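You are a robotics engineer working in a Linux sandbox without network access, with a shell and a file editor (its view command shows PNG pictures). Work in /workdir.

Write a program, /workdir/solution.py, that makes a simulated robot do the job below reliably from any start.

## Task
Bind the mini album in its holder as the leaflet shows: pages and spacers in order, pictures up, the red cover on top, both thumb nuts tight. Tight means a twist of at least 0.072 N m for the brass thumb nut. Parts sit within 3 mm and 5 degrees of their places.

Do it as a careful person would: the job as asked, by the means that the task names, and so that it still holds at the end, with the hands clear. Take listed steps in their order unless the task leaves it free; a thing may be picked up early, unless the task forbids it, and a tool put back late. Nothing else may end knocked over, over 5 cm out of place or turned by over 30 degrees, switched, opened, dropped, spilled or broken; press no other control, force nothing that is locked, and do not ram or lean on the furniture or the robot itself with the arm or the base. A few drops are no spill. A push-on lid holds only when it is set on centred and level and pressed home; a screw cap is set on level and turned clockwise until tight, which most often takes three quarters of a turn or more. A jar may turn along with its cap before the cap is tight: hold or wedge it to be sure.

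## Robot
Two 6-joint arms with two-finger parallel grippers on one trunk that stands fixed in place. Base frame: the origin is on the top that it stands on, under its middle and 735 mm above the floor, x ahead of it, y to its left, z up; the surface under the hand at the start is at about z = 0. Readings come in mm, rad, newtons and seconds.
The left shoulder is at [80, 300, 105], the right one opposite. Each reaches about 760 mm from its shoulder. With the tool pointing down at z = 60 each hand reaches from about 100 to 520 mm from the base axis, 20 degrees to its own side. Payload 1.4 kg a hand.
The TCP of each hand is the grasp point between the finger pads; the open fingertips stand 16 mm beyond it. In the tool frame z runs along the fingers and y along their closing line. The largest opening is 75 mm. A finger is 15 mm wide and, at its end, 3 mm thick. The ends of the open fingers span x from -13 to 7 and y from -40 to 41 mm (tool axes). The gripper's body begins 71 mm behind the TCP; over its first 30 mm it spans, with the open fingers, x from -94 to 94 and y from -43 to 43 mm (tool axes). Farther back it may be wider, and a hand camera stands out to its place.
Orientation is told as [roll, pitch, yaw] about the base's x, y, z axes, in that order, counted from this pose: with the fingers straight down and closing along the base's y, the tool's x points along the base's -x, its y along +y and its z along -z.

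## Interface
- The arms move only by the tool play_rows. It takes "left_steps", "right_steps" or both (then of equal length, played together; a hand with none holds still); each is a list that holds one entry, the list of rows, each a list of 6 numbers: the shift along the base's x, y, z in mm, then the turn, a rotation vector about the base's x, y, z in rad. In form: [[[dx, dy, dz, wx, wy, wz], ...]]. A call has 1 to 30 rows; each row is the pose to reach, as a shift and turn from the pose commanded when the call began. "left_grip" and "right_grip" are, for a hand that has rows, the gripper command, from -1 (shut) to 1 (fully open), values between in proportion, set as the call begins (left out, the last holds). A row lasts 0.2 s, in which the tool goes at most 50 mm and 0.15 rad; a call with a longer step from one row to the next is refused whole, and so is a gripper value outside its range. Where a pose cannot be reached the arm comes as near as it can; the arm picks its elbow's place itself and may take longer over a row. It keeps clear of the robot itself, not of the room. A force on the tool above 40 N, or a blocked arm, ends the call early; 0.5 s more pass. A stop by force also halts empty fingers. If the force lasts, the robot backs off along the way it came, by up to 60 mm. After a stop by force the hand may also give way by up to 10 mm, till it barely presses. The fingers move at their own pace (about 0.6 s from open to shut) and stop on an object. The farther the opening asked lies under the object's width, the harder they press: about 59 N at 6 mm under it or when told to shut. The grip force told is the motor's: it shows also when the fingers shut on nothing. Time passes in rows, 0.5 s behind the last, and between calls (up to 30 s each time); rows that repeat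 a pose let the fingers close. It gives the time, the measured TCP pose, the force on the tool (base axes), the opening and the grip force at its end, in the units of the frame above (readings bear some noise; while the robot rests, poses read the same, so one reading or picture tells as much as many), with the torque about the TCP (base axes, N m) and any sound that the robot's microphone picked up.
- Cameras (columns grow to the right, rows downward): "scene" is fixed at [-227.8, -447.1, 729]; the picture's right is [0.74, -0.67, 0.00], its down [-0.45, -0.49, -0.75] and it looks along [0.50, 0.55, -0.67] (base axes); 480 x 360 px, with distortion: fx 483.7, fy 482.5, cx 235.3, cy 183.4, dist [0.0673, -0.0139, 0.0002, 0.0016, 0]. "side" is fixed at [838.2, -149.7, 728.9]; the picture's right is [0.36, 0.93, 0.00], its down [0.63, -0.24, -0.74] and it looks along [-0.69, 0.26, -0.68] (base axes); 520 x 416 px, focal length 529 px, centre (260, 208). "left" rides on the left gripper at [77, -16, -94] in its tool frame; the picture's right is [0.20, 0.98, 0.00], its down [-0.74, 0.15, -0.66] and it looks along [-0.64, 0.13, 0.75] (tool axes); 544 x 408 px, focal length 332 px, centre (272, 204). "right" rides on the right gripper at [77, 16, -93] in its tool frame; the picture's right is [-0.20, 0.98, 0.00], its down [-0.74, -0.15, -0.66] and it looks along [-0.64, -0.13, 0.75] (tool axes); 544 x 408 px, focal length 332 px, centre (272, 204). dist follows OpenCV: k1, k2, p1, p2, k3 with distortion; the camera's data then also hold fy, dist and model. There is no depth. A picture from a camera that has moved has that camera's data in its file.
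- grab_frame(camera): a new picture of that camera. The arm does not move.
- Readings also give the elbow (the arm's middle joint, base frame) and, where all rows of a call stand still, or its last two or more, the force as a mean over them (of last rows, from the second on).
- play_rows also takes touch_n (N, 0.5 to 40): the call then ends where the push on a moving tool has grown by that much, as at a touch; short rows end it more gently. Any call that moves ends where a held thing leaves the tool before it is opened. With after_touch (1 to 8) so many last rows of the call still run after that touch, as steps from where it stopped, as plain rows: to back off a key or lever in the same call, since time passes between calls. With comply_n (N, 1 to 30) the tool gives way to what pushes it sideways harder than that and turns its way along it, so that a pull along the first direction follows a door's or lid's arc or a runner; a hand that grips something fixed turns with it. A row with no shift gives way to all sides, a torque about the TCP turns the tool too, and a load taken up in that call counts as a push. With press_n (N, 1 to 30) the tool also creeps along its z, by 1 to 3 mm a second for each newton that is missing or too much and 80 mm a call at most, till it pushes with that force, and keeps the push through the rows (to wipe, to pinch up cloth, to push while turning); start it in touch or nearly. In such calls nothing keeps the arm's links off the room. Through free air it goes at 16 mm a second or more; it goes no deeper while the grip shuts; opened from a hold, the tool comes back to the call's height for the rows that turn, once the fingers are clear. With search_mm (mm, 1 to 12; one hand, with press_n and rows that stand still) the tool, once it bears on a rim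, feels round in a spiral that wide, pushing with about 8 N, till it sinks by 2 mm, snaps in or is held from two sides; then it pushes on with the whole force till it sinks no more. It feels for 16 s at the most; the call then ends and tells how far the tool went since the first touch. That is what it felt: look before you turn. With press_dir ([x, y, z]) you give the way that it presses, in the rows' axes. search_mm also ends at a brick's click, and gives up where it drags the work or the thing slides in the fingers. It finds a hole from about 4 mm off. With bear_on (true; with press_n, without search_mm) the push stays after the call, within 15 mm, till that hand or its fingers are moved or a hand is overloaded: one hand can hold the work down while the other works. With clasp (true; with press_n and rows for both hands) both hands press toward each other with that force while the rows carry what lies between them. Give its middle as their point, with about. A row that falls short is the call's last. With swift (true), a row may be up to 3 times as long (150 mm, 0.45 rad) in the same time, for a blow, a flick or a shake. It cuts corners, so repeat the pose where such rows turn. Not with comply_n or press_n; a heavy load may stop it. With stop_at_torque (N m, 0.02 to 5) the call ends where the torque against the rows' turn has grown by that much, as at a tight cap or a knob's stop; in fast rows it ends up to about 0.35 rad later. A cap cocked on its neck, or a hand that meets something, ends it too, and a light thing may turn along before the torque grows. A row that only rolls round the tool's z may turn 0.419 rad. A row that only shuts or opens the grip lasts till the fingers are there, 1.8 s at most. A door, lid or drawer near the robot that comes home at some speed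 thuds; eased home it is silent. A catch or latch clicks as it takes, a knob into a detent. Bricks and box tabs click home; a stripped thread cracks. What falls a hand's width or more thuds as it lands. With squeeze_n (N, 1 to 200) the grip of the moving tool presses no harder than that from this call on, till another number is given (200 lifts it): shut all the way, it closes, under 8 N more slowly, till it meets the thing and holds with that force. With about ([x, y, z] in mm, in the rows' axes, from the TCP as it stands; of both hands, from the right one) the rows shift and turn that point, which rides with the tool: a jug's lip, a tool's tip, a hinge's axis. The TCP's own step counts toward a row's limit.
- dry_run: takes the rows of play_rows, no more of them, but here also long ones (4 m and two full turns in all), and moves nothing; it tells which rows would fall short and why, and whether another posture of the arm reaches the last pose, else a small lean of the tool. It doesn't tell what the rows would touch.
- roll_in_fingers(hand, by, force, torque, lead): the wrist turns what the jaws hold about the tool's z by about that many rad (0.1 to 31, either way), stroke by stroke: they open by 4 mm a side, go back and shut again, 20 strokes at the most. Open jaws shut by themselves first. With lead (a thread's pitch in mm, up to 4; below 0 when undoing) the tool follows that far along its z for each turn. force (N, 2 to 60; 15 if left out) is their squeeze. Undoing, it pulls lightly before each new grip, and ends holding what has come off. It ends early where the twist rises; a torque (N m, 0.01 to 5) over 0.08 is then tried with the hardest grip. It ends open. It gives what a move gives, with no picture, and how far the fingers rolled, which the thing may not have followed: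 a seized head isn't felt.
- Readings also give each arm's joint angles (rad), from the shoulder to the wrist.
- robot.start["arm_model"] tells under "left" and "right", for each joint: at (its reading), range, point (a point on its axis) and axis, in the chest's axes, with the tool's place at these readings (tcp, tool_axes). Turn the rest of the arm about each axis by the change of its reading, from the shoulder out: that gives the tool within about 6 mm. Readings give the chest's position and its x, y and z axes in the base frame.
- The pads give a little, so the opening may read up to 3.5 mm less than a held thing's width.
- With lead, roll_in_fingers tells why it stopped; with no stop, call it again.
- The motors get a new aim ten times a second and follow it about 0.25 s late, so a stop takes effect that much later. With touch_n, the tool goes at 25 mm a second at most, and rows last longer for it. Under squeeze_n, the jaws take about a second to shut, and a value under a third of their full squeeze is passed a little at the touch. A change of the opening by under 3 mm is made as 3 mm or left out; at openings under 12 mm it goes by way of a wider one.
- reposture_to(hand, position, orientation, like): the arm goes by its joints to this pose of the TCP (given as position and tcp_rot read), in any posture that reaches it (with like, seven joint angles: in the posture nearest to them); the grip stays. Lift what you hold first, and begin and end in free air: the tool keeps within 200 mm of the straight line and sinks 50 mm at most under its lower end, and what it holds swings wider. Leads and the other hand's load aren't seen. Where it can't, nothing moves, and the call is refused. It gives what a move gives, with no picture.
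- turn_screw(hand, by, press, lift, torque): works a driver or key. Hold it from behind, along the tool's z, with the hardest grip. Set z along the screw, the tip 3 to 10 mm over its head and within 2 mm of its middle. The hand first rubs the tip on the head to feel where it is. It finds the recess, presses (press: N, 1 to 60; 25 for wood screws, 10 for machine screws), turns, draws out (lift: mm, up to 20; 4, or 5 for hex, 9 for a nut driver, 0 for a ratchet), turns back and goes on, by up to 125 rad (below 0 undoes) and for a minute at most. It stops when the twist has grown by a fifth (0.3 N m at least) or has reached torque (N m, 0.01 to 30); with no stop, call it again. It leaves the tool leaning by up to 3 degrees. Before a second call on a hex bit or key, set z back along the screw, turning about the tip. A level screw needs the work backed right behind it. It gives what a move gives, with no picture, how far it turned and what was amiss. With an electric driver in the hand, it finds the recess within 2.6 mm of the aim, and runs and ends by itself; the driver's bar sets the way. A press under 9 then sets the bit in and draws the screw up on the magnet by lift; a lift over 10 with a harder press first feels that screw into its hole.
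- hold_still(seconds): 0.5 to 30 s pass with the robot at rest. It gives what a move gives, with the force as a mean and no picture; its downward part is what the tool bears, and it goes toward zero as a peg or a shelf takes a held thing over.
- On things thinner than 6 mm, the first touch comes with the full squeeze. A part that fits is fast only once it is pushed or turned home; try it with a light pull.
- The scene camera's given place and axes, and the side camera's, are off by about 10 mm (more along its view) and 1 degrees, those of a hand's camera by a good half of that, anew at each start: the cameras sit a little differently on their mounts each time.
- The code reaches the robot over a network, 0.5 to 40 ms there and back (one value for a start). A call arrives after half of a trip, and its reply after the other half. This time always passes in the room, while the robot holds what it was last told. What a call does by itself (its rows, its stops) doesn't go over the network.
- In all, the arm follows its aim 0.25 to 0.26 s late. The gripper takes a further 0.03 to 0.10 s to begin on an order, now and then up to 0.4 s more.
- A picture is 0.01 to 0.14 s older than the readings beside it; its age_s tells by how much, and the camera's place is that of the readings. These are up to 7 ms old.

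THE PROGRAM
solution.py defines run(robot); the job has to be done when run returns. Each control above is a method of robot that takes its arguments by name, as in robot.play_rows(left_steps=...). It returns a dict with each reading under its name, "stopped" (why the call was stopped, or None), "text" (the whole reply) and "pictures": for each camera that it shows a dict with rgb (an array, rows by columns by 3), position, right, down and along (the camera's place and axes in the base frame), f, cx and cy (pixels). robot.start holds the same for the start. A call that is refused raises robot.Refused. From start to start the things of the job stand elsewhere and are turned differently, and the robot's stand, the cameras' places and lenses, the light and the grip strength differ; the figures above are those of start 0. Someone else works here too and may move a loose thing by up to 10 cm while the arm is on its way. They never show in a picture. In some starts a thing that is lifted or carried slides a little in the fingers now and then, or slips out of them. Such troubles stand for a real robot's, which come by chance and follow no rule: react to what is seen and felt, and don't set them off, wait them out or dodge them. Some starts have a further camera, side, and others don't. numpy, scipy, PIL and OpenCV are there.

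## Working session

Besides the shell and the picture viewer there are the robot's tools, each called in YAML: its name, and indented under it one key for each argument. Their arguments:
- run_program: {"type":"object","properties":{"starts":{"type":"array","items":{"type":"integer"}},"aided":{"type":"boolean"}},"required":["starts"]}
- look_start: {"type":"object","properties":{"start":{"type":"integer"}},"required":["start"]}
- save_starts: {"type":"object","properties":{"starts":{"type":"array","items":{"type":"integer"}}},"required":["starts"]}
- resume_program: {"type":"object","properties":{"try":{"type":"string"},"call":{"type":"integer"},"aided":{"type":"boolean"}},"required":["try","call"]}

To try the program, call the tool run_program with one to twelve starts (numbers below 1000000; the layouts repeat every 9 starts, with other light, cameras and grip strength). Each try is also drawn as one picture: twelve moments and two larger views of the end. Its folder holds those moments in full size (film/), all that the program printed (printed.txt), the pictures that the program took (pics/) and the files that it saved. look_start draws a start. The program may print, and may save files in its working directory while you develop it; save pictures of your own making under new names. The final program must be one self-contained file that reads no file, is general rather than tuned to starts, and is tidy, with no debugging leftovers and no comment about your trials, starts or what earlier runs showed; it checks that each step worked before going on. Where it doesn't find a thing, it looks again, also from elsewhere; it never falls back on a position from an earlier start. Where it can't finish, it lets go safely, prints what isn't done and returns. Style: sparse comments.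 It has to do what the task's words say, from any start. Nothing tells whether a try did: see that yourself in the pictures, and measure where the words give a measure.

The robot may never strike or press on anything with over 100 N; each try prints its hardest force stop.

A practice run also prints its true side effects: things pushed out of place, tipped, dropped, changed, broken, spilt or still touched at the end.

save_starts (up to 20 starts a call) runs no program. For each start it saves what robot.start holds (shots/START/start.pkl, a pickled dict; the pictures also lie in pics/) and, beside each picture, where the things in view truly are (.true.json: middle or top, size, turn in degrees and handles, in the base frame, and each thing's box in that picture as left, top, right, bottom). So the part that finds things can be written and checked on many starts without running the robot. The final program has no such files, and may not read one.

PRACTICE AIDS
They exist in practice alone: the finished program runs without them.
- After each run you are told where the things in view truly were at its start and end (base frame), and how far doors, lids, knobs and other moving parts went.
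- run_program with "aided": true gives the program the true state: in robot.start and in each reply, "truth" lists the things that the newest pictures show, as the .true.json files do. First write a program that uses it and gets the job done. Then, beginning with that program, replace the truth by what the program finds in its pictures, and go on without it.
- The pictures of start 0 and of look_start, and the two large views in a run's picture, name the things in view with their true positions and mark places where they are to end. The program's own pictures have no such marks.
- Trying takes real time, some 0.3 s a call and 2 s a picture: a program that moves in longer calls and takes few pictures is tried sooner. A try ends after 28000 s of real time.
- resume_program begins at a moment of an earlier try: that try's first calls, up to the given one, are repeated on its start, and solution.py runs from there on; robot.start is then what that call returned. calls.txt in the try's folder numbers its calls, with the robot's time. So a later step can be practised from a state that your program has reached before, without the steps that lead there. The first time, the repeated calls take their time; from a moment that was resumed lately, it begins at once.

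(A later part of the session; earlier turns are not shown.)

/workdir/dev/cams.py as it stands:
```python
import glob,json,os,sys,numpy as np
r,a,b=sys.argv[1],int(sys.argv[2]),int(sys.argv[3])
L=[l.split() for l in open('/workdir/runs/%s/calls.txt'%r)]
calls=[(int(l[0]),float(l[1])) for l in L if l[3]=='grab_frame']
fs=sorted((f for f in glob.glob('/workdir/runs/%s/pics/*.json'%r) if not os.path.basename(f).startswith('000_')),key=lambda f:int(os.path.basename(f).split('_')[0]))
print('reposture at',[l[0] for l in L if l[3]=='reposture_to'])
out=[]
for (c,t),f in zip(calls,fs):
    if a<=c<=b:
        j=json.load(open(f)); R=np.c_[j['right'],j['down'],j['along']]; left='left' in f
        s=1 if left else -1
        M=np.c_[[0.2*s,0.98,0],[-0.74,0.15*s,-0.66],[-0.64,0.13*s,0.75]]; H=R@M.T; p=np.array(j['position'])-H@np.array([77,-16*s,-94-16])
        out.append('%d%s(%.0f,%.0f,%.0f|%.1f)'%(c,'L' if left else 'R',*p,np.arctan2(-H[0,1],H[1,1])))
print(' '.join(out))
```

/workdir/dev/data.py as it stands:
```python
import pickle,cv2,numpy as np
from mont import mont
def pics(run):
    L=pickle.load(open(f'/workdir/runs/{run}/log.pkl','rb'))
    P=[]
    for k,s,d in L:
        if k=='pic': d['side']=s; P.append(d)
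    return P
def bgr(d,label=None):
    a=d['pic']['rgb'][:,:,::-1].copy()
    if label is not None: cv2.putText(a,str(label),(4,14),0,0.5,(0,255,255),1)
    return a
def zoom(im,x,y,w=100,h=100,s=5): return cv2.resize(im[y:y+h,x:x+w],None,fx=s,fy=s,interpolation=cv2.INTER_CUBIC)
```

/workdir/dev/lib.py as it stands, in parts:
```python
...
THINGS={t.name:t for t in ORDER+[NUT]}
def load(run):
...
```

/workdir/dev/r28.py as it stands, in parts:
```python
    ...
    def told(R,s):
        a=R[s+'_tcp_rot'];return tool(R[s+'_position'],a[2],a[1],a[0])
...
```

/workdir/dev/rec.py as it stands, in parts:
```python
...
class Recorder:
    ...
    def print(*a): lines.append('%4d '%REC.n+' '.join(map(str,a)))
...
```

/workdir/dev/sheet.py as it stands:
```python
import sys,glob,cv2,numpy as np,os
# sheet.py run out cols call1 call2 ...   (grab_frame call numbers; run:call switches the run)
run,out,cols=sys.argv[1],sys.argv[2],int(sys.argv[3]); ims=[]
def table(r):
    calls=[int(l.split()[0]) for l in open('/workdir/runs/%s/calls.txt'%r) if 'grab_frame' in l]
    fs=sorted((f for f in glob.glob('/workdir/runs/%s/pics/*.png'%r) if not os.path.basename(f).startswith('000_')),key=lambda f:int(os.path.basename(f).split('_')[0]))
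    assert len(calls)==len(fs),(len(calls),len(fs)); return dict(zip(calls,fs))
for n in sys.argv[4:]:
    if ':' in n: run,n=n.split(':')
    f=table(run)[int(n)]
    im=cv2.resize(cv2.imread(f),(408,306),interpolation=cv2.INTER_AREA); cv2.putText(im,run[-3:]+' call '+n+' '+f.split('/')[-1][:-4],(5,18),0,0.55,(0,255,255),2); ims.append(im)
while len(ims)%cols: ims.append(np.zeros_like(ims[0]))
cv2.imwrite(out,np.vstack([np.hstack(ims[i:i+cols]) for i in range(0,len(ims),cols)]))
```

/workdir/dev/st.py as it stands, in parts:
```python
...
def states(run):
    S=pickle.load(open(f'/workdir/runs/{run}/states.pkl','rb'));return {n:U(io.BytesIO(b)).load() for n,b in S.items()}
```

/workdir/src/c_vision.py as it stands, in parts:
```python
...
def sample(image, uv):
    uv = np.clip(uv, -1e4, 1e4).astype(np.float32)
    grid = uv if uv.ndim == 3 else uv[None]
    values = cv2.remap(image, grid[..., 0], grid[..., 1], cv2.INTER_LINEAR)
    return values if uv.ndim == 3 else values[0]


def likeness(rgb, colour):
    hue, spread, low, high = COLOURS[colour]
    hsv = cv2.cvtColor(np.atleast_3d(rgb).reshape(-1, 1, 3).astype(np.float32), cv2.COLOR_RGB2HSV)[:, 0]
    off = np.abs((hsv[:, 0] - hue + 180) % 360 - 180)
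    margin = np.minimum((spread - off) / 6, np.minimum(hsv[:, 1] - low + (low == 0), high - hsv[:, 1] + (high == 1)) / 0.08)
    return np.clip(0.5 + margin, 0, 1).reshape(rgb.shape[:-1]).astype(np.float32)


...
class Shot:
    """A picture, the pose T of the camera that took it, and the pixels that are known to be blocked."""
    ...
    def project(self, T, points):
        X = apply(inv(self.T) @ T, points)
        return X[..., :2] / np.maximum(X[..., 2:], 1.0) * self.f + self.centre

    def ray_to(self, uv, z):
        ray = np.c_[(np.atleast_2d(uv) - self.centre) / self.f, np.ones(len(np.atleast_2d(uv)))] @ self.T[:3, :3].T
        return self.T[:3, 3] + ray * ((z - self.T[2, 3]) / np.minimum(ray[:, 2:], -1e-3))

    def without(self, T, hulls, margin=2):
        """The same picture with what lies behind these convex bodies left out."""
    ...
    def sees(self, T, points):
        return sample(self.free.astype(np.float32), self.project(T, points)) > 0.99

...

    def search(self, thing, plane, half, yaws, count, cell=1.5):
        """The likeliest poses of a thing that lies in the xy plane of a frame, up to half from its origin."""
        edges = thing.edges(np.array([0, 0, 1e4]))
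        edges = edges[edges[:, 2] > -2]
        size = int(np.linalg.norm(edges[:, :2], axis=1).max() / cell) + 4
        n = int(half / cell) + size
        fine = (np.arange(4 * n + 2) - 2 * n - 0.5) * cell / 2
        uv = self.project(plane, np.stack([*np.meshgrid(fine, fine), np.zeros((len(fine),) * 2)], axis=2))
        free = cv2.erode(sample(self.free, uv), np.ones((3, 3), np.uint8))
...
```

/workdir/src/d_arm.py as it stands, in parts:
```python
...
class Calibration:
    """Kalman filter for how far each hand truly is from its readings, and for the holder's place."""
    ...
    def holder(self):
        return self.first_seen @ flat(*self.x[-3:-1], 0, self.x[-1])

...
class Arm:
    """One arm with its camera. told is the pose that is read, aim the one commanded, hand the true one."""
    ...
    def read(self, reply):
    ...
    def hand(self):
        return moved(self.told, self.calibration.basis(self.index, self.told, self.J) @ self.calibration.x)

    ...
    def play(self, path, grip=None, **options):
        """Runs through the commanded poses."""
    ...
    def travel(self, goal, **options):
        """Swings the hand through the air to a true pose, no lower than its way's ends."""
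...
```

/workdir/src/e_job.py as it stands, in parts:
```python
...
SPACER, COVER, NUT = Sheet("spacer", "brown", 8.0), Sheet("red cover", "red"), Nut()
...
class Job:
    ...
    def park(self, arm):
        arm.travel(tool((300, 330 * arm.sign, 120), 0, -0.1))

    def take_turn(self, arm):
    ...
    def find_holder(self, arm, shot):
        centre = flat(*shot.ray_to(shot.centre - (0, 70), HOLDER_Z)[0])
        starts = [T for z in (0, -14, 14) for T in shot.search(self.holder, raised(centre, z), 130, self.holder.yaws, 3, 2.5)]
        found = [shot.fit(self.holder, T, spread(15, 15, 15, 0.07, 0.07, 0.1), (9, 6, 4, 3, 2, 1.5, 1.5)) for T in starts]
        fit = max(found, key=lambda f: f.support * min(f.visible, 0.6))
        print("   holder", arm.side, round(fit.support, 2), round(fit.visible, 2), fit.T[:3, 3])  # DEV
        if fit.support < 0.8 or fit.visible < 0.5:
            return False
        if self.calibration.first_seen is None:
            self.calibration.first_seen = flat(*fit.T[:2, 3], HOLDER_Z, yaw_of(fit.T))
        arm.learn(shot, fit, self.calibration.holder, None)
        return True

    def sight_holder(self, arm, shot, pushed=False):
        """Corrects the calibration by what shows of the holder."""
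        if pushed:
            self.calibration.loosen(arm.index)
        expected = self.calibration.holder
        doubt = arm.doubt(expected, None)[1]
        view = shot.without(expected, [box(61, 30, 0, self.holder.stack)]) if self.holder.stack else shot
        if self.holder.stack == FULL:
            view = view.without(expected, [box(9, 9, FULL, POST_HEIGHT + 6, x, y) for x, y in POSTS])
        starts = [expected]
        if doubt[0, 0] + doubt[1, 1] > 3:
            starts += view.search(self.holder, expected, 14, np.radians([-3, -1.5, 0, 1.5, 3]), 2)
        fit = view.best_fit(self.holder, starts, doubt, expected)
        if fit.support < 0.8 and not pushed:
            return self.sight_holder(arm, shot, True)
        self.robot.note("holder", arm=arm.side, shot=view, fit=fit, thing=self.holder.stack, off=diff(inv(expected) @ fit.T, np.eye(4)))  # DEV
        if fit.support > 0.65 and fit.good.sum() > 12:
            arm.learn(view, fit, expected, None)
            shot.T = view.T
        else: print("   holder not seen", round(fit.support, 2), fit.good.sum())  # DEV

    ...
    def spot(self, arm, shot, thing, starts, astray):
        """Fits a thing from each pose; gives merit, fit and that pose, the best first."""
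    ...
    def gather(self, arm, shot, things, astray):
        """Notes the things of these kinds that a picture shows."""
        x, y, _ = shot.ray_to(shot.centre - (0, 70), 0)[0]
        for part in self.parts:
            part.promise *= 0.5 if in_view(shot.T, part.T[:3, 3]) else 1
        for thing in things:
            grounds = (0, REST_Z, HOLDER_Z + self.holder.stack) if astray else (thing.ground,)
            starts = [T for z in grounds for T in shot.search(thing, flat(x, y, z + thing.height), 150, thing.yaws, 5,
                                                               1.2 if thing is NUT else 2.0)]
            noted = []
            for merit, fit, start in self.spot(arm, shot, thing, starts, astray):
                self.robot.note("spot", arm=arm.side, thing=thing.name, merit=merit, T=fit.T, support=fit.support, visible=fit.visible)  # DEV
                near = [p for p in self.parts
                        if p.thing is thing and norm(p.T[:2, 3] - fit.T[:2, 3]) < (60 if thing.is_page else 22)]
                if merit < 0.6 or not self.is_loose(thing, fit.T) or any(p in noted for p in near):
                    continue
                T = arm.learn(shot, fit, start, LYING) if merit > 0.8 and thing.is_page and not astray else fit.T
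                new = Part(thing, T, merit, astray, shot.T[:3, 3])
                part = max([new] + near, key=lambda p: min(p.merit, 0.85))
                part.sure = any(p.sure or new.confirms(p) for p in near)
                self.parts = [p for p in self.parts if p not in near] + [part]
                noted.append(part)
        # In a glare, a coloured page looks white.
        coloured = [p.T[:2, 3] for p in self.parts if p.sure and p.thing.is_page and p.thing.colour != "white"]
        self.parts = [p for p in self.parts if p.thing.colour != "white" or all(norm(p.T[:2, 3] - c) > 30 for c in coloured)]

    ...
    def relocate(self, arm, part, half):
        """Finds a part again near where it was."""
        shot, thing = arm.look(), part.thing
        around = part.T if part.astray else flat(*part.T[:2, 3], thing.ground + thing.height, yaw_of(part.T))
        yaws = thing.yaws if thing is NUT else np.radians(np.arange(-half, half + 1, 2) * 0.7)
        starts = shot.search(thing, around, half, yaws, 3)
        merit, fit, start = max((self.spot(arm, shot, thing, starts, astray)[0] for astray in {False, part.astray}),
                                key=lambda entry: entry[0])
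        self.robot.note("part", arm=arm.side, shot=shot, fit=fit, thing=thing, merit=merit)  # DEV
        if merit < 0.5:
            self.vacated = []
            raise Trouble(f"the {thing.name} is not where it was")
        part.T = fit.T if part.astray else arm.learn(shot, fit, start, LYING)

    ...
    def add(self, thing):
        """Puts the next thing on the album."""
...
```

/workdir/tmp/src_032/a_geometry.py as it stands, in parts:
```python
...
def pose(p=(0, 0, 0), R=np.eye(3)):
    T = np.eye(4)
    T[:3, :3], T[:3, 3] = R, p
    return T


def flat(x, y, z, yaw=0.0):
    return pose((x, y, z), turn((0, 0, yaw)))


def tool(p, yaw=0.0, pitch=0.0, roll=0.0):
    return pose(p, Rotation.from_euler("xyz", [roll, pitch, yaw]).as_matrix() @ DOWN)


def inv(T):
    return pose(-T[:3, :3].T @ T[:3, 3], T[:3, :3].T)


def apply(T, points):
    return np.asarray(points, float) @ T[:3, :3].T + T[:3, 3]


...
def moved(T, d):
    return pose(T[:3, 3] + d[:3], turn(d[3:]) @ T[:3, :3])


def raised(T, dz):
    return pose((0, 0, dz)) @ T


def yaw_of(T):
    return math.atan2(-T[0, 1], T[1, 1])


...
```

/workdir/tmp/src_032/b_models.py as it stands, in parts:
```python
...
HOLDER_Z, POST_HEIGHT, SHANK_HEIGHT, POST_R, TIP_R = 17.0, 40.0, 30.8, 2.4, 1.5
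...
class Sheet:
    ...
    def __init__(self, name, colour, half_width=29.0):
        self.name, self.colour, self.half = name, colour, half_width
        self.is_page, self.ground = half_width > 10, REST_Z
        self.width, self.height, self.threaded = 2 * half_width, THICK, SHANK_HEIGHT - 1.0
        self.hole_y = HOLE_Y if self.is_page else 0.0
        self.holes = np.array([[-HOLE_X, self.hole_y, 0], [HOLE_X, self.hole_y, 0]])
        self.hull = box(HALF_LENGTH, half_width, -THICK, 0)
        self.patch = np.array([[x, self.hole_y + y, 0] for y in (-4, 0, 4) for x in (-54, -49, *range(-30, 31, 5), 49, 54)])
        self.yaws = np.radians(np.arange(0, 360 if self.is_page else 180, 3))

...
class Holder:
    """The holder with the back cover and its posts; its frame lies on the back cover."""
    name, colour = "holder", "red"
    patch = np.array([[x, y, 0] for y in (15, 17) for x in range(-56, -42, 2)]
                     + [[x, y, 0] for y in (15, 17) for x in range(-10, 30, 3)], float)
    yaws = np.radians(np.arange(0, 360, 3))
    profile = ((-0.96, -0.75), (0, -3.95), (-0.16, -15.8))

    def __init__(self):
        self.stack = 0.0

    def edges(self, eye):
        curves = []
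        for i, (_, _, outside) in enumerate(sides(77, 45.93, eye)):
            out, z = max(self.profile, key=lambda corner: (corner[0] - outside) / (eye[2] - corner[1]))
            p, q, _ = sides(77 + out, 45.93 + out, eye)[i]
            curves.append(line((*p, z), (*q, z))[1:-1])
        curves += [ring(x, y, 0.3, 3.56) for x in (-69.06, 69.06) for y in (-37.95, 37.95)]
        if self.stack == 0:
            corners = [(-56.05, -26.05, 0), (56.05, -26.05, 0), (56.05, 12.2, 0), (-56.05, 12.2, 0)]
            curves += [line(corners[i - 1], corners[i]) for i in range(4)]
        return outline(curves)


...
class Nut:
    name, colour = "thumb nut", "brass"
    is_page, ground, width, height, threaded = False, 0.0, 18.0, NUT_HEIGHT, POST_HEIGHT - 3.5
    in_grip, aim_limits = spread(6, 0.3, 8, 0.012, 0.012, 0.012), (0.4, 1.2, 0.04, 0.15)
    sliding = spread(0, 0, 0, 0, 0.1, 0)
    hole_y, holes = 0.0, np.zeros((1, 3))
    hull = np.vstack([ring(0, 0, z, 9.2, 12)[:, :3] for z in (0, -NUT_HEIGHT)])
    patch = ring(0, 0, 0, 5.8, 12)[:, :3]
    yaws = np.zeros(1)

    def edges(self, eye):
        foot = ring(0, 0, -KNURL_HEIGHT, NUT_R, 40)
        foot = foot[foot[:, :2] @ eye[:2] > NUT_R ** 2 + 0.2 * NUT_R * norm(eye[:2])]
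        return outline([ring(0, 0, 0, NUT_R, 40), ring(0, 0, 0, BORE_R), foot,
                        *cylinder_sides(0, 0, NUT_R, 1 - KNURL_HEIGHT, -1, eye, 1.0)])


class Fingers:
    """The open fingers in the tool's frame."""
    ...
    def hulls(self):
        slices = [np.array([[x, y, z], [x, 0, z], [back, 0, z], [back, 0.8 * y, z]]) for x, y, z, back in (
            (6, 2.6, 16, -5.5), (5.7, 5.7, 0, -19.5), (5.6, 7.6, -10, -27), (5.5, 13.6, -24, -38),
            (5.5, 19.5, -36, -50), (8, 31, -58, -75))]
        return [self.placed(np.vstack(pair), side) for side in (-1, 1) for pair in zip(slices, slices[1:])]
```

```bash
cd /workdir && cat dev/lib.py | head -40; ls dev | tr '\n' ' '; ls runs | tr '\n' ' '
```

```text
import sys,glob,pickle
sys.path.insert(0,'/workdir/dev')
from data import *
for _f in sorted(glob.glob('/workdir/src/*.py')): exec(compile(open(_f).read(),_f,'exec'))
np.set_printoptions(precision=2,suppress=True,linewidth=170)
def camT(p): return pose(p['position'],Rotation.from_matrix(np.c_[p['right'],p['down'],p['along']]).as_matrix())
def draw(shot,items,s=1):
    im=shot.image[:,:,::-1].copy();im[shot.free==0]=im[shot.free==0]*0.9+(12,0,12)
    im=cv2.resize(im.clip(0,255).astype(np.uint8),None,fx=s,fy=s,interpolation=cv2.INTER_CUBIC)
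    for thing,T in items:
        f=T if isinstance(T,Fit) else None;T=f.T if f else T
        e=thing.edges(apply(inv(T),shot.T[:3,3]));uv=(shot.project(T,e[:,:3])+.5)*s-.5
        for i,u in enumerate(uv):
            c=(0,255,0) if f is None or len(f.good)!=len(uv) or f.good[i] else (0,0,255) if f.seen[i] else (255,128,0)
            x,y=np.round(u).astype(int)
            if 0<=x<im.shape[1] and 0<=y<im.shape[0]: im[y:y+1+(s>1),x:x+1+(s>1)]=c
    return im
THINGS={t.name:t for t in ORDER+[NUT]}
def load(run):
    if len(run)<4: run=sorted(glob.glob(f'/workdir/runs/{run}*'))[0].split('/')[-1]
    L=pickle.load(open(f'/workdir/runs/{run}/log.pkl','rb'));notes=[];pic=truth=None
    for e in L:
        if e[0]=='grab_frame': pic=e[2]['pictures'][e[1]['camera']];truth=e[2].get('truth')
        if e[0]=='note':
            d=dict(e[2],tag=e[1],pic=pic,truth=truth)
            if 'shot' in d:
                s=Shot(pic,d['shot']['T']);s.free=np.unpackbits(d['shot']['free']).reshape(s.free.shape);d['shot']=s
            if 'fit' in d: f=object.__new__(Fit);f.__dict__.update(d['fit']);d['fit']=f
            if e[1]=='holder': h=Holder();h.stack=d['thing'];d['thing']=h
            elif e[1]=='posts': d['thing']=Posts(d['thing'])
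            elif d.get('thing') in THINGS: d['thing']=THINGS[d['thing']]
            notes.append(d)
    return L,notes
def show(notes,ns,s=1,crop=None):
    out=[]
    for n in ns:
        N=[d for d in notes if d['n']==n and 'fit' in d]
        if not N: continue
        sh=N[0]['shot'];items=[]
        for d in N:
a0.py b2.py b3.py base0.py base1.py bias.py build.py bundle.py calls.py cams.py data.py e_dry.py e_fine.py e_hop.py e_nut1.py e_nut2.py e_nut3.py e_nut4.py e_nut5.py e_rig.py e_rub.py e_sheets.py e_survey.py e_views.py exp_drop.py geo0.py geo1.py geo2.py geo3.py geo4.py geo5.py joints.py kin.py lib.py mkstate.py mont.py n0.py n1.py n2.py n3.py p2.py p3.py p4.py p5.py posts.py r1.py r10.py r11.py r12.py r13.py r14.py r15.py r16.py r17.py r18.py r19.py r2.py r20.py r21.py r22.py r23.py r24.py r25.py r26.py r27.py r28.py r29.py r3.py r31.py r32.py r33.py r34.py r4.py r5.py r6.py r7.py r8.py r9.py rec.py s.py sheet.py sp.py st.py t_all.py t_band.py t_kin.py t_mount.py v1.py v2.py v3.py v4.py v5.py v6.py v7.py v8.py 002_start2 003_start0 004_start0 005_start0 006_start0 006_start3 006_start7 007_start0 008_start0 009_start0 010_start0 011_start0 012_start0 013_start0 014_start0 015_start0 016_start0 017_start0 018_start0 019_start0 020_start0 021_start0 022_start10 022_start11 022_start12 022_start13 022_start14 022_start15 022_start16 022_start17 023_start100 023_start101 024_start100 024_start102 024_start103 024_start104 025_start101 025_start102 026_start101 026_start102 027_start103 027_start105 028_start107 028_start108 029_start109 029_start113 030_start115 030_start122 031_start118 031_start124 031_start131 031_start135 032_start200 032_start203 033_start201 033_start202 033_start204 033_start205 034_start206 034_start207 034_start208 034_start209 035_start206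 035_start209 
```

```bash
cd /workdir/dev && cat > r40.py <<'EOF'
from lib import *
# dead-reckoned lag of each arm at the end of long moves, before and after stops
for run in sys.argv[1:]:
    L=pickle.load(open(f'/workdir/runs/{run}/log.pkl','rb')); start=L[0][2]
    class R: pass
    r=R(); r.start=start; cal=Calibration(); arms={s:Arm(r,s,cal) for s in('left','right')}; n=0; acc={s:[] for s in arms}
    def flush(tag):
        for s in arms:
            a=np.array(acc[s])*1e3
            if len(a)>5: print('  ',s,len(a),'lag p10',np.percentile(a,10,axis=0).round(0),'p90',np.percentile(a,90,axis=0).round(0),'mid',((np.percentile(a,10,axis=0)+np.percentile(a,90,axis=0))/2).round(0))
            acc[s]=[]
        print(tag)
    print(run)
    for e in L[1:]:
        if e[0]=='note': continue
        n+=1
        if not isinstance(e[2],dict): continue
        if e[0]=='play_rows':
            s='left' if 'left_steps' in e[1] else 'right'; a=arms[s]
            a.aim=moved(a.aim,np.array(e[1][s+'_steps'][0][-1])); a.read(e[2])
            if e[2]['stopped']:
                o=arms['right' if s=='left' else 'left']; flush(f'{n} STOP {s} {e[2]["stopped"]} | other lag {o.lag*1e3}'); a.aim=a.told
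            else: acc[s].append(a.lag)
        if e[0]=='reposture_to':
            a=arms[e[1]['hand']]; o=e[1]['orientation']; a.aim=tool(e[1]['position'],o[2],o[1],o[0]); a.read(e[2])
    flush('end')
EOF
python3 r40.py 035_start209 035_start206 031_start131; grep -n "short\|Setback" ../runs/035_start206/out.txt ../runs/031*/out.txt ../runs/028*/out.txt| cut -c1-200
```

```text
035_start209
   left 148 lag p10 [ -6. -16. -18. -13. -11. -13.] p90 [ 7. 16. 12. 13. 10. 11.] mid [ 0. -0. -3. -0. -1. -1.]
   right 226 lag p10 [ -2. -27.  -8. -12. -12. -12.] p90 [ 5. 25.  7. 10.  9. 11.] mid [ 2. -1. -0. -1. -1. -1.]
609 STOP left stopped in row 7 (left hand): the held thing left the tool; the commanded pose is now the measured one | other lag [ -2.04 -21.95  17.   -11.6   -8.62 -11.99]
   left 75 lag p10 [ -8. -12. -20. -11. -11. -15.] p90 [ 8. 15. 14. 13.  9. 13.] mid [-0.  1. -3.  1. -1. -1.]
   right 59 lag p10 [-13. -33. -14. -19. -23. -31.] p90 [15.  6. 22. 16. 10. 14.] mid [  1. -13.   4.  -2.  -7.  -8.]
end
035_start206
   left 107 lag p10 [ -7. -20. -14. -14. -11. -14.] p90 [ 6. 15. 15.  9. 10. 12.] mid [-1. -3.  1. -3. -0. -1.]
   right 103 lag p10 [ -4. -22. -18. -13. -11. -12.] p90 [ 4. 22. 12. 10. 10. 11.] mid [ 0.  0. -3. -2. -0. -0.]
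373 STOP left stopped in row 5 (left hand): the held thing left the tool; the commanded pose is now the measured one | other lag [ -6.59 -21.57  18.13 -15.62 -11.09 -16.58]
   left 216 lag p10 [ -5. -19. -13. -12. -13. -20.] p90 [ 9. 15. 14.  9. 10. 19.] mid [ 2. -2.  1. -2. -2. -1.]
   right 191 lag p10 [ -7. -40.   5. -27. -25. -22.] p90 [ 8.  9. 28. -4. 23.  9.] mid [  1. -15.  16. -16.  -1.  -6.]
end
031_start131
   left 347 lag p10 [ -6. -21. -16. -14.  -9. -18.] p90 [ 7. 18. 15.  8.  9. 12.] mid [ 0. -1. -0. -3.  0. -3.]
   right 147 lag p10 [ -4. -17. -16. -11. -11.  -9.] p90 [ 7. 22. 12. 10.  8. 11.] mid [ 2.  3. -2. -0. -1.  1.]
end
../runs/035_start206/out.txt:156: 373    short: left stopped in row 5 (left hand): the held thing left the tool; the commanded pose is now the measured one []
../runs/035_start206/out.txt:157: 373 Setback: the left arm stopped short.
../runs/035_start206/out.txt:179: 446 Setback: the fingers do not get round the spacer.
../runs/031_start131/out.txt:211: 481 Setback: the thumb nut is not where it was.
../runs/031_start131/out.txt:264: 638 Setback: the fingers do not get round the thumb nut.
```

```bash
cd /workdir && python3 dev/cams.py 035_start209 595 720; python3 dev/sheet.py 035_start209 tmp/s209b.png 3 $(awk '$1>=606 && $4=="grab_frame" {print $1}' runs/035_start209/calls.txt | head -6)
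```

```text
reposture at ['612']
599L(181,222,73|-0.1) 601L(180,221,26|-0.1) 604L(180,221,9|-0.1) 608L(183,221,72|-0.1) 616L(164,187,100|0.0) 620L(259,182,97|0.3) 624L(214,141,98|-1.8) 628L(294,316,98|0.0) 632L(197,397,97|1.5) 636L(223,309,97|0.9) 640L(197,232,99|-1.5) 645L(323,141,93|1.2) 649L(195,218,95|1.2) 653L(288,380,95|1.2) 657L(299,313,95|0.9) 661L(195,221,99|0.3) 665L(166,192,100|-0.9) 669L(322,142,97|0.3) 673L(287,387,96|-0.6) 678R(209,-86,97|0.9) 682R(324,-99,96|0.6) 686R(226,-235,97|1.2) 690R(238,-288,99|1.8) 694R(160,-145,97|0.9) 698R(326,-99,96|1.5) 702R(314,-290,99|-0.9) 707R(162,-144,104|-0.9) 711R(325,-98,100|-0.3) 715R(253,-26,99|1.8)
```

View /workdir/tmp/s209b.png

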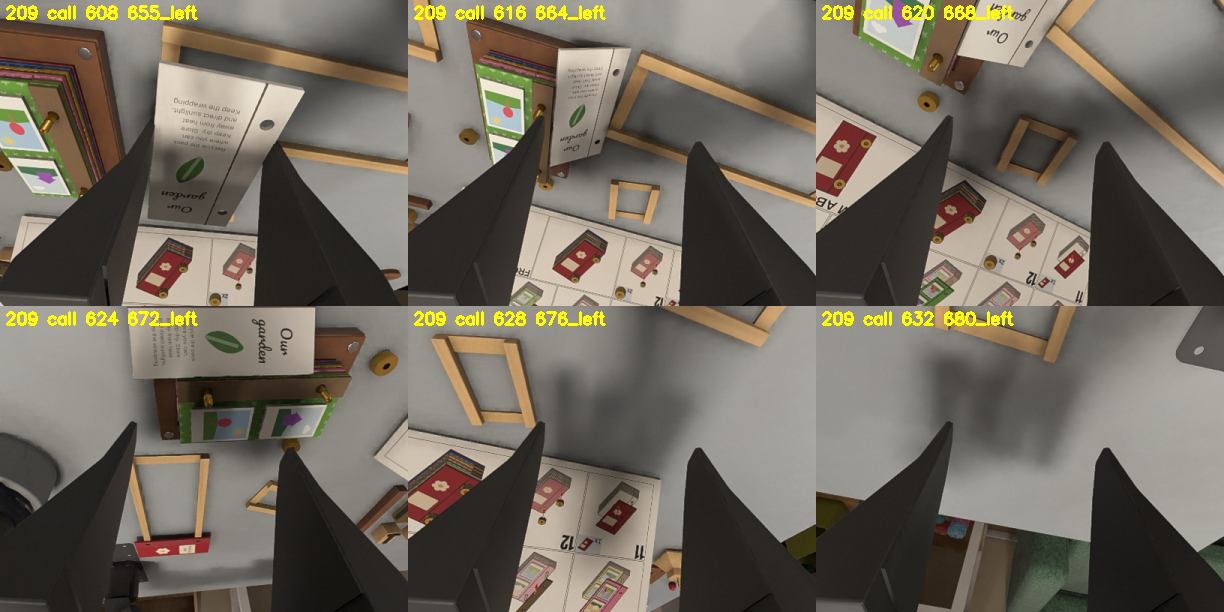

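```bash
cd /workdir/dev && sed "s/a.aim=a.told$/a.aim=a.told; o.aim=o.told/" r40.py > r41.py && python3 r41.py 035_start209 035_start206 | grep -v STOP; sed -n '150,160p' ../runs/035_start206/out.txt | cut -c1-150; python3 cams.py 034_start208 0 0
cat exp_drop.py
```

```text
035_start209
   left 148 lag p10 [ -6. -16. -18. -13. -11. -13.] p90 [ 7. 16. 12. 13. 10. 11.] mid [ 0. -0. -3. -0. -1. -1.]
   right 226 lag p10 [ -2. -27.  -8. -12. -12. -12.] p90 [ 5. 25.  7. 10.  9. 11.] mid [ 2. -1. -0. -1. -1. -1.]
   left 75 lag p10 [ -8. -12. -20. -11. -11. -15.] p90 [ 8. 15. 14. 13.  9. 13.] mid [-0.  1. -3.  1. -1. -1.]
   right 59 lag p10 [ -7. -15. -28.  -8. -11. -16.] p90 [ 9. 20.  9. 11. 13. 17.] mid [  1.   2. -10.   2.   1.   0.]
end
035_start206
   left 107 lag p10 [ -7. -20. -14. -14. -11. -14.] p90 [ 6. 15. 15.  9. 10. 12.] mid [-1. -3.  1. -3. -0. -1.]
   right 103 lag p10 [ -4. -22. -18. -13. -11. -12.] p90 [ 4. 22. 12. 10. 10. 11.] mid [ 0.  0. -3. -2. -0. -0.]
   left 216 lag p10 [ -5. -19. -13. -12. -13. -20.] p90 [ 9. 15. 14.  9. 10. 19.] mid [ 2. -2.  1. -2. -2. -1.]
   right 191 lag p10 [ -7. -19. -25.  -8. -16. -12.] p90 [ 3. 29.  3. 20.  9. 12.] mid [ -2.   5. -11.   6.  -4.   0.]
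end
 354   through 0 0
 358    posts 0.9 0.94 [-0.2  0.3 -0.7]
 358    seated 0.84 0.96 [ 0.3 -0.4  0.1 -0.5  7.7 -0.1]
 358    checkpoint
 362 green page left [201.8 235.1  11.9] [-24.   0.  -6.] pitch -0.0 cost 1.92 crowding 0.0
 370    grasp error [ 0.3  0.1  0.4 -2.3  1.5  5.8]
 373    short: left stopped in row 5 (left hand): the held thing left the tool; the commanded pose is now the measured one []
 373 Setback: the left arm stopped short.
 373    checkpoint
 380    view left [232.2 246.6] -2.1 128 [('gre', 33, 0.92)] ['gre']
 384    view left [240.2 299.8] -1.8 100 [] []
reposture at ['553']

# practice only: lets go of some parts once, to exercise the recovery
_pick=Job.pick; DONE=set()
def _pick2(self,arm,part,grip):
    _pick(self,arm,part,grip)
    k=12-len(self.todo)
    if k in DONE or k not in (0,1,10,11): return
    DONE.add(k); hand=arm.hand.copy()
    if k<2:
        hand[:2,3]+=np.array((340,400) if arm.sign>0 else (350,-265))-(hand@part.held)[:2,3]
        arm.travel(hand); arm.go(with_tips_at(hand,35))
    if k==11: arm.go(with_tips_at(pose((0,50*np.sign(hand[1,3]-85)*-1,0))@hand,40))
    print('DROP',part.thing.name,apply(arm.hand,TIPS))
    arm.grip(min(75,arm.gap+6)); arm.grip(0)
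    arm.aim,arm.aim_known=arm.told,False
    raise Trouble('dropped')
Job.pick=_pick2
```

```bash
cd /workdir/dev && sed "s/a.aim=a.told$/a.aim=a.told; o.read(e[2]); print('   other lag now',o.lag*1e3); o.aim=o.told/" r40.py > r41.py && python3 r41.py 035_start209 035_start206 | grep -v "STOP\| left"
```

```text
035_start209
   right 226 lag p10 [ -2. -27.  -8. -12. -12. -12.] p90 [ 5. 25.  7. 10.  9. 11.] mid [ 2. -1. -0. -1. -1. -1.]
   other lag now [ -1.02 -17.68   8.79  -7.17  -8.59 -10.46]
   right 59 lag p10 [ -5. -19. -20. -13. -11. -15.] p90 [11. 17. 16.  7. 13. 17.] mid [ 3. -1. -2. -3.  1.  1.]
end
035_start206
   right 103 lag p10 [ -4. -22. -18. -13. -11. -12.] p90 [ 4. 22. 12. 10. 10. 11.] mid [ 0.  0. -3. -2. -0. -0.]
   other lag now [ -6.89 -16.91   7.44  -9.47 -10.4  -13.9 ]
   right 191 lag p10 [ -5. -21. -16. -15. -16. -12.] p90 [ 5. 27. 12. 12.  9. 12.] mid [ 0.  3. -2. -1. -4. -0.]
end
```

```bash
cd /workdir && cat > dev/ed.py <<'EOF'
def sub(f,a,b):
    f='/workdir/src/'+f; t=open(f).read(); assert t.count(a)==1,(f,a,t.count(a)); open(f,'w').write(t.replace(a,b))
EOF
cd dev && python3 - <<'EOF'
from ed import sub
sub('e_job.py','''        arm.travel(tool((300, 330 * arm.sign, 120), 0, -0.1))
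''','''        """A stop of one arm sets the other's command to its reading, so the resting arm's is left there."""
        arm.travel(tool((300, 330 * arm.sign, 120), 0, -0.1))
        arm.play([arm.told])
''')
t=open('/workdir/src/c_vision.py').read()
i=t.index('    def search(')
t=t[:i]+'''    def search(self, thing, plane, half, postures, count, cell=1.5):
        """The likeliest poses of a thing in one of these postures, shifted by up to half in the xy plane of a frame."""
        edges, eye = thing.edges(np.array([0, 0, 1e4])), apply(inv(plane), self.T[:3, 3])
        edges = edges[edges[:, 2] > -2]
        points = np.array([apply(T, np.vstack([edges[:, :3], edges[:, :3] + edges[:, 3:6], thing.patch])) for T in postures])
        points = eye[:2] + (points[..., :2] - eye[:2]) * eye[2] / (eye[2] - points[..., 2:])
        size = int(np.abs(points).max() / cell) + 4
        n = int(half / cell) + size
        fine = (np.arange(4 * n + 2) - 2 * n - 0.5) * cell / 2
        uv = self.project(plane, np.stack([*np.meshgrid(fine, fine), np.zeros((len(fine),) * 2)], axis=2))
        free = cv2.erode(sample(self.free, uv), np.ones((3, 3), np.uint8))
        view = sample(self.image, uv)
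        log = cv2.GaussianBlur(np.log(view + 30), (0, 0), 0.8)
        gx, gy = cv2.Sobel(log, cv2.CV_32F, 1, 0), cv2.Sobel(log, cv2.CV_32F, 0, 1)
        power = np.sqrt((gx * gx + gy * gy).sum(2))
        gain = free / (power * power + 0.25)
        layers = np.dstack([(gx * gx - gy * gy).sum(2) * gain, 2 * (gx * gy).sum(2) * gain,
                            likeness(view * self.balance, thing.colour) * free]).astype(np.float32)
        layers = cv2.GaussianBlur(cv2.resize(layers, (2 * n + 1,) * 2, interpolation=cv2.INTER_AREA), (0, 0), 0.8)
        scores = []
        for at, ahead, patch in zip(*np.split(points, [len(edges), 2 * len(edges)], axis=1)):
            template = np.zeros((2 * size + 1, 2 * size + 1, 3), np.float32)
            cells = np.round(at / cell).astype(int) + size
            angle = 2 * np.arctan2(*(ahead - at).T[::-1])
            np.add.at(template, (cells[:, 1], cells[:, 0]), -np.c_[np.cos(angle), np.sin(angle), 0 * angle] / len(edges))
            cells = np.round(patch / cell).astype(int) + size
            np.add.at(template, (cells[:, 1], cells[:, 0], 2), (0.1 if thing.colour == "white" else 0.4) / len(cells))
            scores.append(cv2.matchTemplate(layers, template, cv2.TM_CCORR))
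        scores, axes, found = np.array(scores), np.array(postures)[:, :3, :3], []
        for _ in range(count):
            k, row, col = np.unravel_index(scores.argmax(), scores.shape)
            found.append(plane @ flat((col - n + size) * cell, (row - n + size) * cell, 0) @ postures[k])
            alike = (axes * axes[k]).sum((1, 2)) > 1 + 2 * math.cos(0.2)
            scores[alike, max(row - 2, 0):row + 3, max(col - 2, 0):col + 3] = -1
        return found
'''
open('/workdir/src/c_vision.py','w').write(t)
sub('a_geometry.py','''def tool(p, yaw''','''def lying(degrees):
    return [flat(0, 0, 0, yaw) for yaw in np.radians(degrees)]


def tool(p, yaw''')
sub('b_models.py','self.yaws = np.radians(np.arange(0, 360 if self.is_page else 180, 3))','self.postures = lying(range(0, 360 if self.is_page else 180, 3))')
sub('b_models.py','    yaws = np.radians(np.arange(0, 360, 3))','    postures = lying(range(0, 360, 3))')
sub('b_models.py','    yaws = np.zeros(1)','    postures = lying([0])')
sub('e_job.py','''        starts = [T for z in (0, -14, 14) for T in shot.search(self.holder, raised(centre, z), 130, self.holder.yaws, 3, 2.5)]''','''        starts = [T for z in (0, -14, 14) for T in shot.search(self.holder, raised(centre, z), 130, Holder.postures, 3, 2.5)]''')
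sub('e_job.py','np.radians([-3, -1.5, 0, 1.5, 3])','lying([-3, -1.5, 0, 1.5, 3])')
sub('e_job.py','150, thing.yaws, 5,','150, thing.postures, 5,')
sub('e_job.py','''        yaws = thing.yaws if thing is NUT else np.radians(np.arange(-half, half + 1, 2) * 0.7)
        starts = shot.search(thing, around, half, yaws, 3)
''','''        postures = thing.postures if thing is NUT else lying(np.arange(-half, half + 1, 2) * 0.7)
        starts = shot.search(thing, around, half, postures, 3)
''')
EOF
for r in 029_start109 029_start113 030_start115; do echo $r; grep -n "DROP\|Setback" ../runs/$r/out.txt | cut -d: -f2- | cut -c1-70 | tail -8 | tr '\n' ';'; echo; done
python3 - <<'EOF'
import sys; sys.path.insert(0,'/workdir/dev')
from lib import *
L,N=load('035_start209')
d=[d for d in N if d['tag']=='spot' and d['n']==616]
for x in d[:6]: print(round(x['merit'],2),x['T'][:3,3],x['T'][:3,2],round(yaw_of(x['T']),2))
print([t for t in d[0]['truth'] if 'title' in str(t)])
EOF
```

```text
029_start109
 119 DROP blue page 2 0.8 [ 204.6 -170.1   59.3]; 259 DROP spacer 3 0.25 [320.3 195.7  68.9]; 311 DROP yellow page 2 0.5 [232.3 382.8  50.7]; 384 DROP spacer 3 0.45 [282.2 145.8  72.4]; 450 DROP pink page 2 1.0 [198.  -74.2  68.3]; 561 DROP spacer 3 0.8 [251.7  32.1  68.9];
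029_start113
 120 DROP blue page 2 1.0 [ 132.5 -153.1   69.7]; 196 DROP spacer 3 0.8 [233.3  81.   63.4]; 269 DROP yellow page 2 0.8 [211.9 400.7  59.7]; 361 DROP spacer 3 0.25 [300.9 204.9  69.9]; 450 DROP pink page 2 0.5 [124.3 -58.6  45.4];
030_start115
 124 DROP blue page [315.5 395.9  33.2]; 314 DROP spacer [336.4 406.9  34.3];
0.42 [229.81 125.7    5.84] [ 0.04 -0.04  1.  ] -0.04
0.41 [236.88 125.25  -0.02] [0.03 0.02 1.  ] -0.04
0.4 [231.85 125.52   1.82] [-0.01 -0.02  1.  ] -0.04
0.36 [257.62 124.48   0.74] [0. 0. 1.] -0.04
0.36 [234.49 125.55   5.9 ] [ 0.04 -0.04  1.  ] -0.04
0.35 [254.06 124.62   0.73] [0.01 0.   1.  ] -0.04
[{'name': 'white title page', 'centre': [216.0, 136.0, 19.0], 'size': [58.0, 120.0, 3.0], 'yaw': -90.0, 'tilt': 38, 'foot_top_z': [0.0, 38.0]}]
```

```bash
cd /workdir/dev && cat > off.py <<'EOF'
from lib import *
import io,time
class Recorder: pass
class Fake:
    def note(s,*a,**k): pass
FAKE=Fake()
class U(pickle.Unpickler):
    def persistent_load(s,p): return FAKE if p[0]=='robot' else globals()[p[1]] if p[0]=='cls' else THINGS[p[1]]
def job_at(run,n):
    S=pickle.load(open(f'/workdir/runs/{run}/states.pkl','rb')); k=max(k for k in S if k<=n)
    return U(io.BytesIO(S[k])).load()[0],k
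def shots(run,a,b):
    """yields call, job, arm, shot, truth for the pictures of calls a..b"""
    job,k=job_at(run,a); L=pickle.load(open(f'/workdir/runs/{run}/log.pkl','rb')); n=0
    for e in L[1:]:
        if e[0]=='note':
            if e[1]=='resume': n=e[2]['n']
            continue
        n+=1
        if n<=k or n>b or not isinstance(e[2],dict): continue
        if e[0] in('play_rows','reposture_to'):
            s=e[1].get('hand') or ('left' if 'left_steps' in e[1] else 'right'); job.arms[s=='right'].read(e[2])
        if e[0]=='grab_frame' and n>=a:
            arm=job.arms[e[1]['camera']=='right']; arm.picture=e[2]['pictures'][arm.side]
            yield n,job,arm,Shot(arm.picture,arm.hand@arm.mount).without(arm.hand,Fingers(arm.gap).hulls()),e[2].get('truth')
def odd(truth):
    return [(t['name'][:12],t['centre'],t['yaw'],t.get('tilt')) for t in truth or [] if (t.get('tilt') or 0)>3 and any(w in t['name'] for w in('page','spacer','cover','nut'))]
EOF
python3 - <<'EOF'
from off import *
for run,a,b in (('035_start209',612,645),('029_start109',561,620),('029_start113',450,2000),('030_start115',314,420)):
    last=None
    for n,job,arm,shot,truth in shots(run,a,b):
        o=odd(truth)
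        if o and o!=last: print(run,n,o); last=o
EOF
```

```text
035_start209 616 [('white title ', [216.0, 136.0, 19.0], -90.0, 38)]
029_start109 571 [('chipboard sp', [276.0, 145.0, 22.0], 46.0, 22), ('chipboard sp', [242.0, 106.0, 29.0], -90.0, 4), ('pink album p', [242.0, 85.0, 34.0], -90.0, 4)]
029_start113 459 [('chipboard sp', [300.0, 203.0, 7.0], 16.0, 43)]
030_start115 348 [('yellow album', [281.0, 385.0, 26.0], -91.0, 23)]
030_start115 383 [('yellow album', [281.0, 385.0, 26.0], -90.0, 23)]
030_start115 395 [('yellow album', [281.0, 384.0, 26.0], -90.0, 23)]
030_start115 419 [('yellow album', [280.0, 384.0, 27.0], -90.0, 23)]
```

```bash
cd /workdir/dev && cat > r42.py <<'EOF'
from off import *
def leaning(thing, yaws, rolls, pitches):
    turned = [pose(R=R) for R in Rotation.from_euler("xyz", list(itertools.product(rolls, pitches, yaws))).as_matrix()]
    return [raised(T, -apply(T, thing.hull)[:, 2].min()) for T in turned]
import itertools
def tilted(job,shot,thing):
    steep=1.0 if thing.is_page else 1.6
    centre=flat(*shot.ray_to(shot.centre-(0,70),0)[0])
    wide=leaning(thing,np.radians(range(0,180,4)),np.linspace(-steep,steep,9),(-0.3,0,0.3))
    starts=[]
    for T in shot.search(thing,centre,150,wide,5,2.5):
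        yaw=math.atan2(T[1,0],T[0,0]); flips=(0,math.pi) if thing.is_page else (0,)
        near=leaning(thing,[yaw+f+d for f in flips for d in np.radians(range(-9,10,3))],np.arange(-steep,steep+.01,0.1 if thing.is_page else 0.2),np.arange(-0.45,0.46,0.15))
        for z in (0,HOLDER_Z): 
            x,y,_=shot.ray_to(shot.project(T,np.zeros(3)),T[2,3]+z)[0]
            starts+=shot.search(thing,flat(x,y,z),15,near,2,1.5)
    return starts
if __name__=='__main__':
  for run,a,b,name,key in (('035_start209',612,670,'title page','title'),('029_start109',561,600,'spacer','spacer'),('029_start113',450,500,'spacer','spacer'),('030_start115',340,400,'yellow page','yellow')):
    thing=THINGS[name]; k=0
    for n,job,arm,shot,truth in shots(run,a,b):
        o=[t for t in truth or [] if key in t['name'] and (t.get('tilt') or 0)>10]
        if not o or not shot.sees(np.eye(4),np.array([o[0]['centre']]))[0]: continue
        t=time.time(); st=tilted(job,shot,thing); t1=time.time()-t
        r=job.spot(arm,shot,thing,st,True)
        print(run,n,'true',o[0]['centre'],o[0]['tilt'],'t',round(t1,1),round(time.time()-t,1),'|',' '.join('%.2f %s %d'%(m,f.T[:3,3].round(0),math.degrees(math.acos(f.T[2,2]))) for m,f,_ in r[:2]),'vis %.2f'%r[0][1].visible)
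        k+=1
        if k>=4: break
EOF
python3 r42.py
```

```text
Still running in the background as job /tmp/bash_jobs.1000/0d6240f56799 (pid 10703).
```

```bash
cat /tmp/bash_jobs.1000/0d6240f56799/stdout /tmp/bash_jobs.1000/0d6240f56799/stderr; top -bn1 | head -12; nproc
```

```text
top - 19:37:44 up 20:41,  0 users,  load average: 1.04, 0.89, 0.54
Tasks: 82 total, 2 running, 80 sleep, 0 d-sleep, 0 stopped, 0 zombie
%Cpu(s): 50.0 us,  0.0 sy,  0.0 ni, 50.0 id,  0.0 wa,  0.0 hi,  0.0 si,  0.0 st 
MiB Mem :   3984.7 total,   2977.9 free,    692.1 used,    553.8 buff/cache     
MiB Swap:      0.0 total,      0.0 free,      0.0 used.   3292.7 avail Mem 

  PID USER      PR  NI    VIRT    RES    SHR S  %CPU  %MEM     TIME+ COMMAND
10706 agent     20   0  888076 431676  49904 R  99.2  10.6   9:45.38 python3.13
    1 root      10 -10   67628  14372   9976 S   0.0   0.4   3:52.64 process_a+
    2 root      20   0       0      0      0 S   0.0   0.0   0:00.00 kthreadd
    3 root      20   0       0      0      0 S   0.0   0.0   0:00.00 pool_work+
    4 root       0 -20       0      0      0 I   0.0   0.0   0:00.00 kworker/R+
2
```

```bash
kill -- -$(cat /tmp/bash_jobs.1000/0d6240f56799/pid); cd /workdir/dev && cat > r43.py <<'EOF'
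from r42 import *
n,job,arm,shot,truth=next(shots('035_start209',612,670)); thing=THINGS['title page']
centre=flat(*shot.ray_to(shot.centre-(0,70),0)[0])
t=time.time(); wide=leaning(thing,np.radians(range(0,180,4)),np.linspace(-1,1,9),(0,)); print(len(wide),time.time()-t)
t=time.time(); S=shot.search(thing,centre,150,wide,5,2.5); print(time.time()-t)
for T in S: print(T[:3,3],T[:3,2],T[:3,0])
t=time.time(); S=shot.search(thing,flat(*S[0][:2,3],0),15,wide,5,1.5); print(time.time()-t)
t=time.time(); S=shot.search(thing,centre,150,thing.postures,5,2); print(time.time()-t)
EOF
timeout 200 python3 r43.py
```

```text
405 0.004301309585571289
1.7601475715637207
[157.63 238.18  26.02] [ 0.84 -0.09  0.54] [ 0.1   0.99 -0.  ]
[155.13 230.68  26.02] [ 0.84 -0.09  0.54] [ 0.1   0.99 -0.  ]
[155.13 223.18  26.02] [ 0.84 -0.09  0.54] [ 0.1   0.99 -0.  ]
[157.63 245.68  26.02] [ 0.84 -0.09  0.54] [ 0.1   0.99 -0.  ]
[152.63 125.68  26.02] [0.84 0.03 0.54] [-0.03  1.   -0.  ]
1.2432637214660645
0.5417163372039795
```

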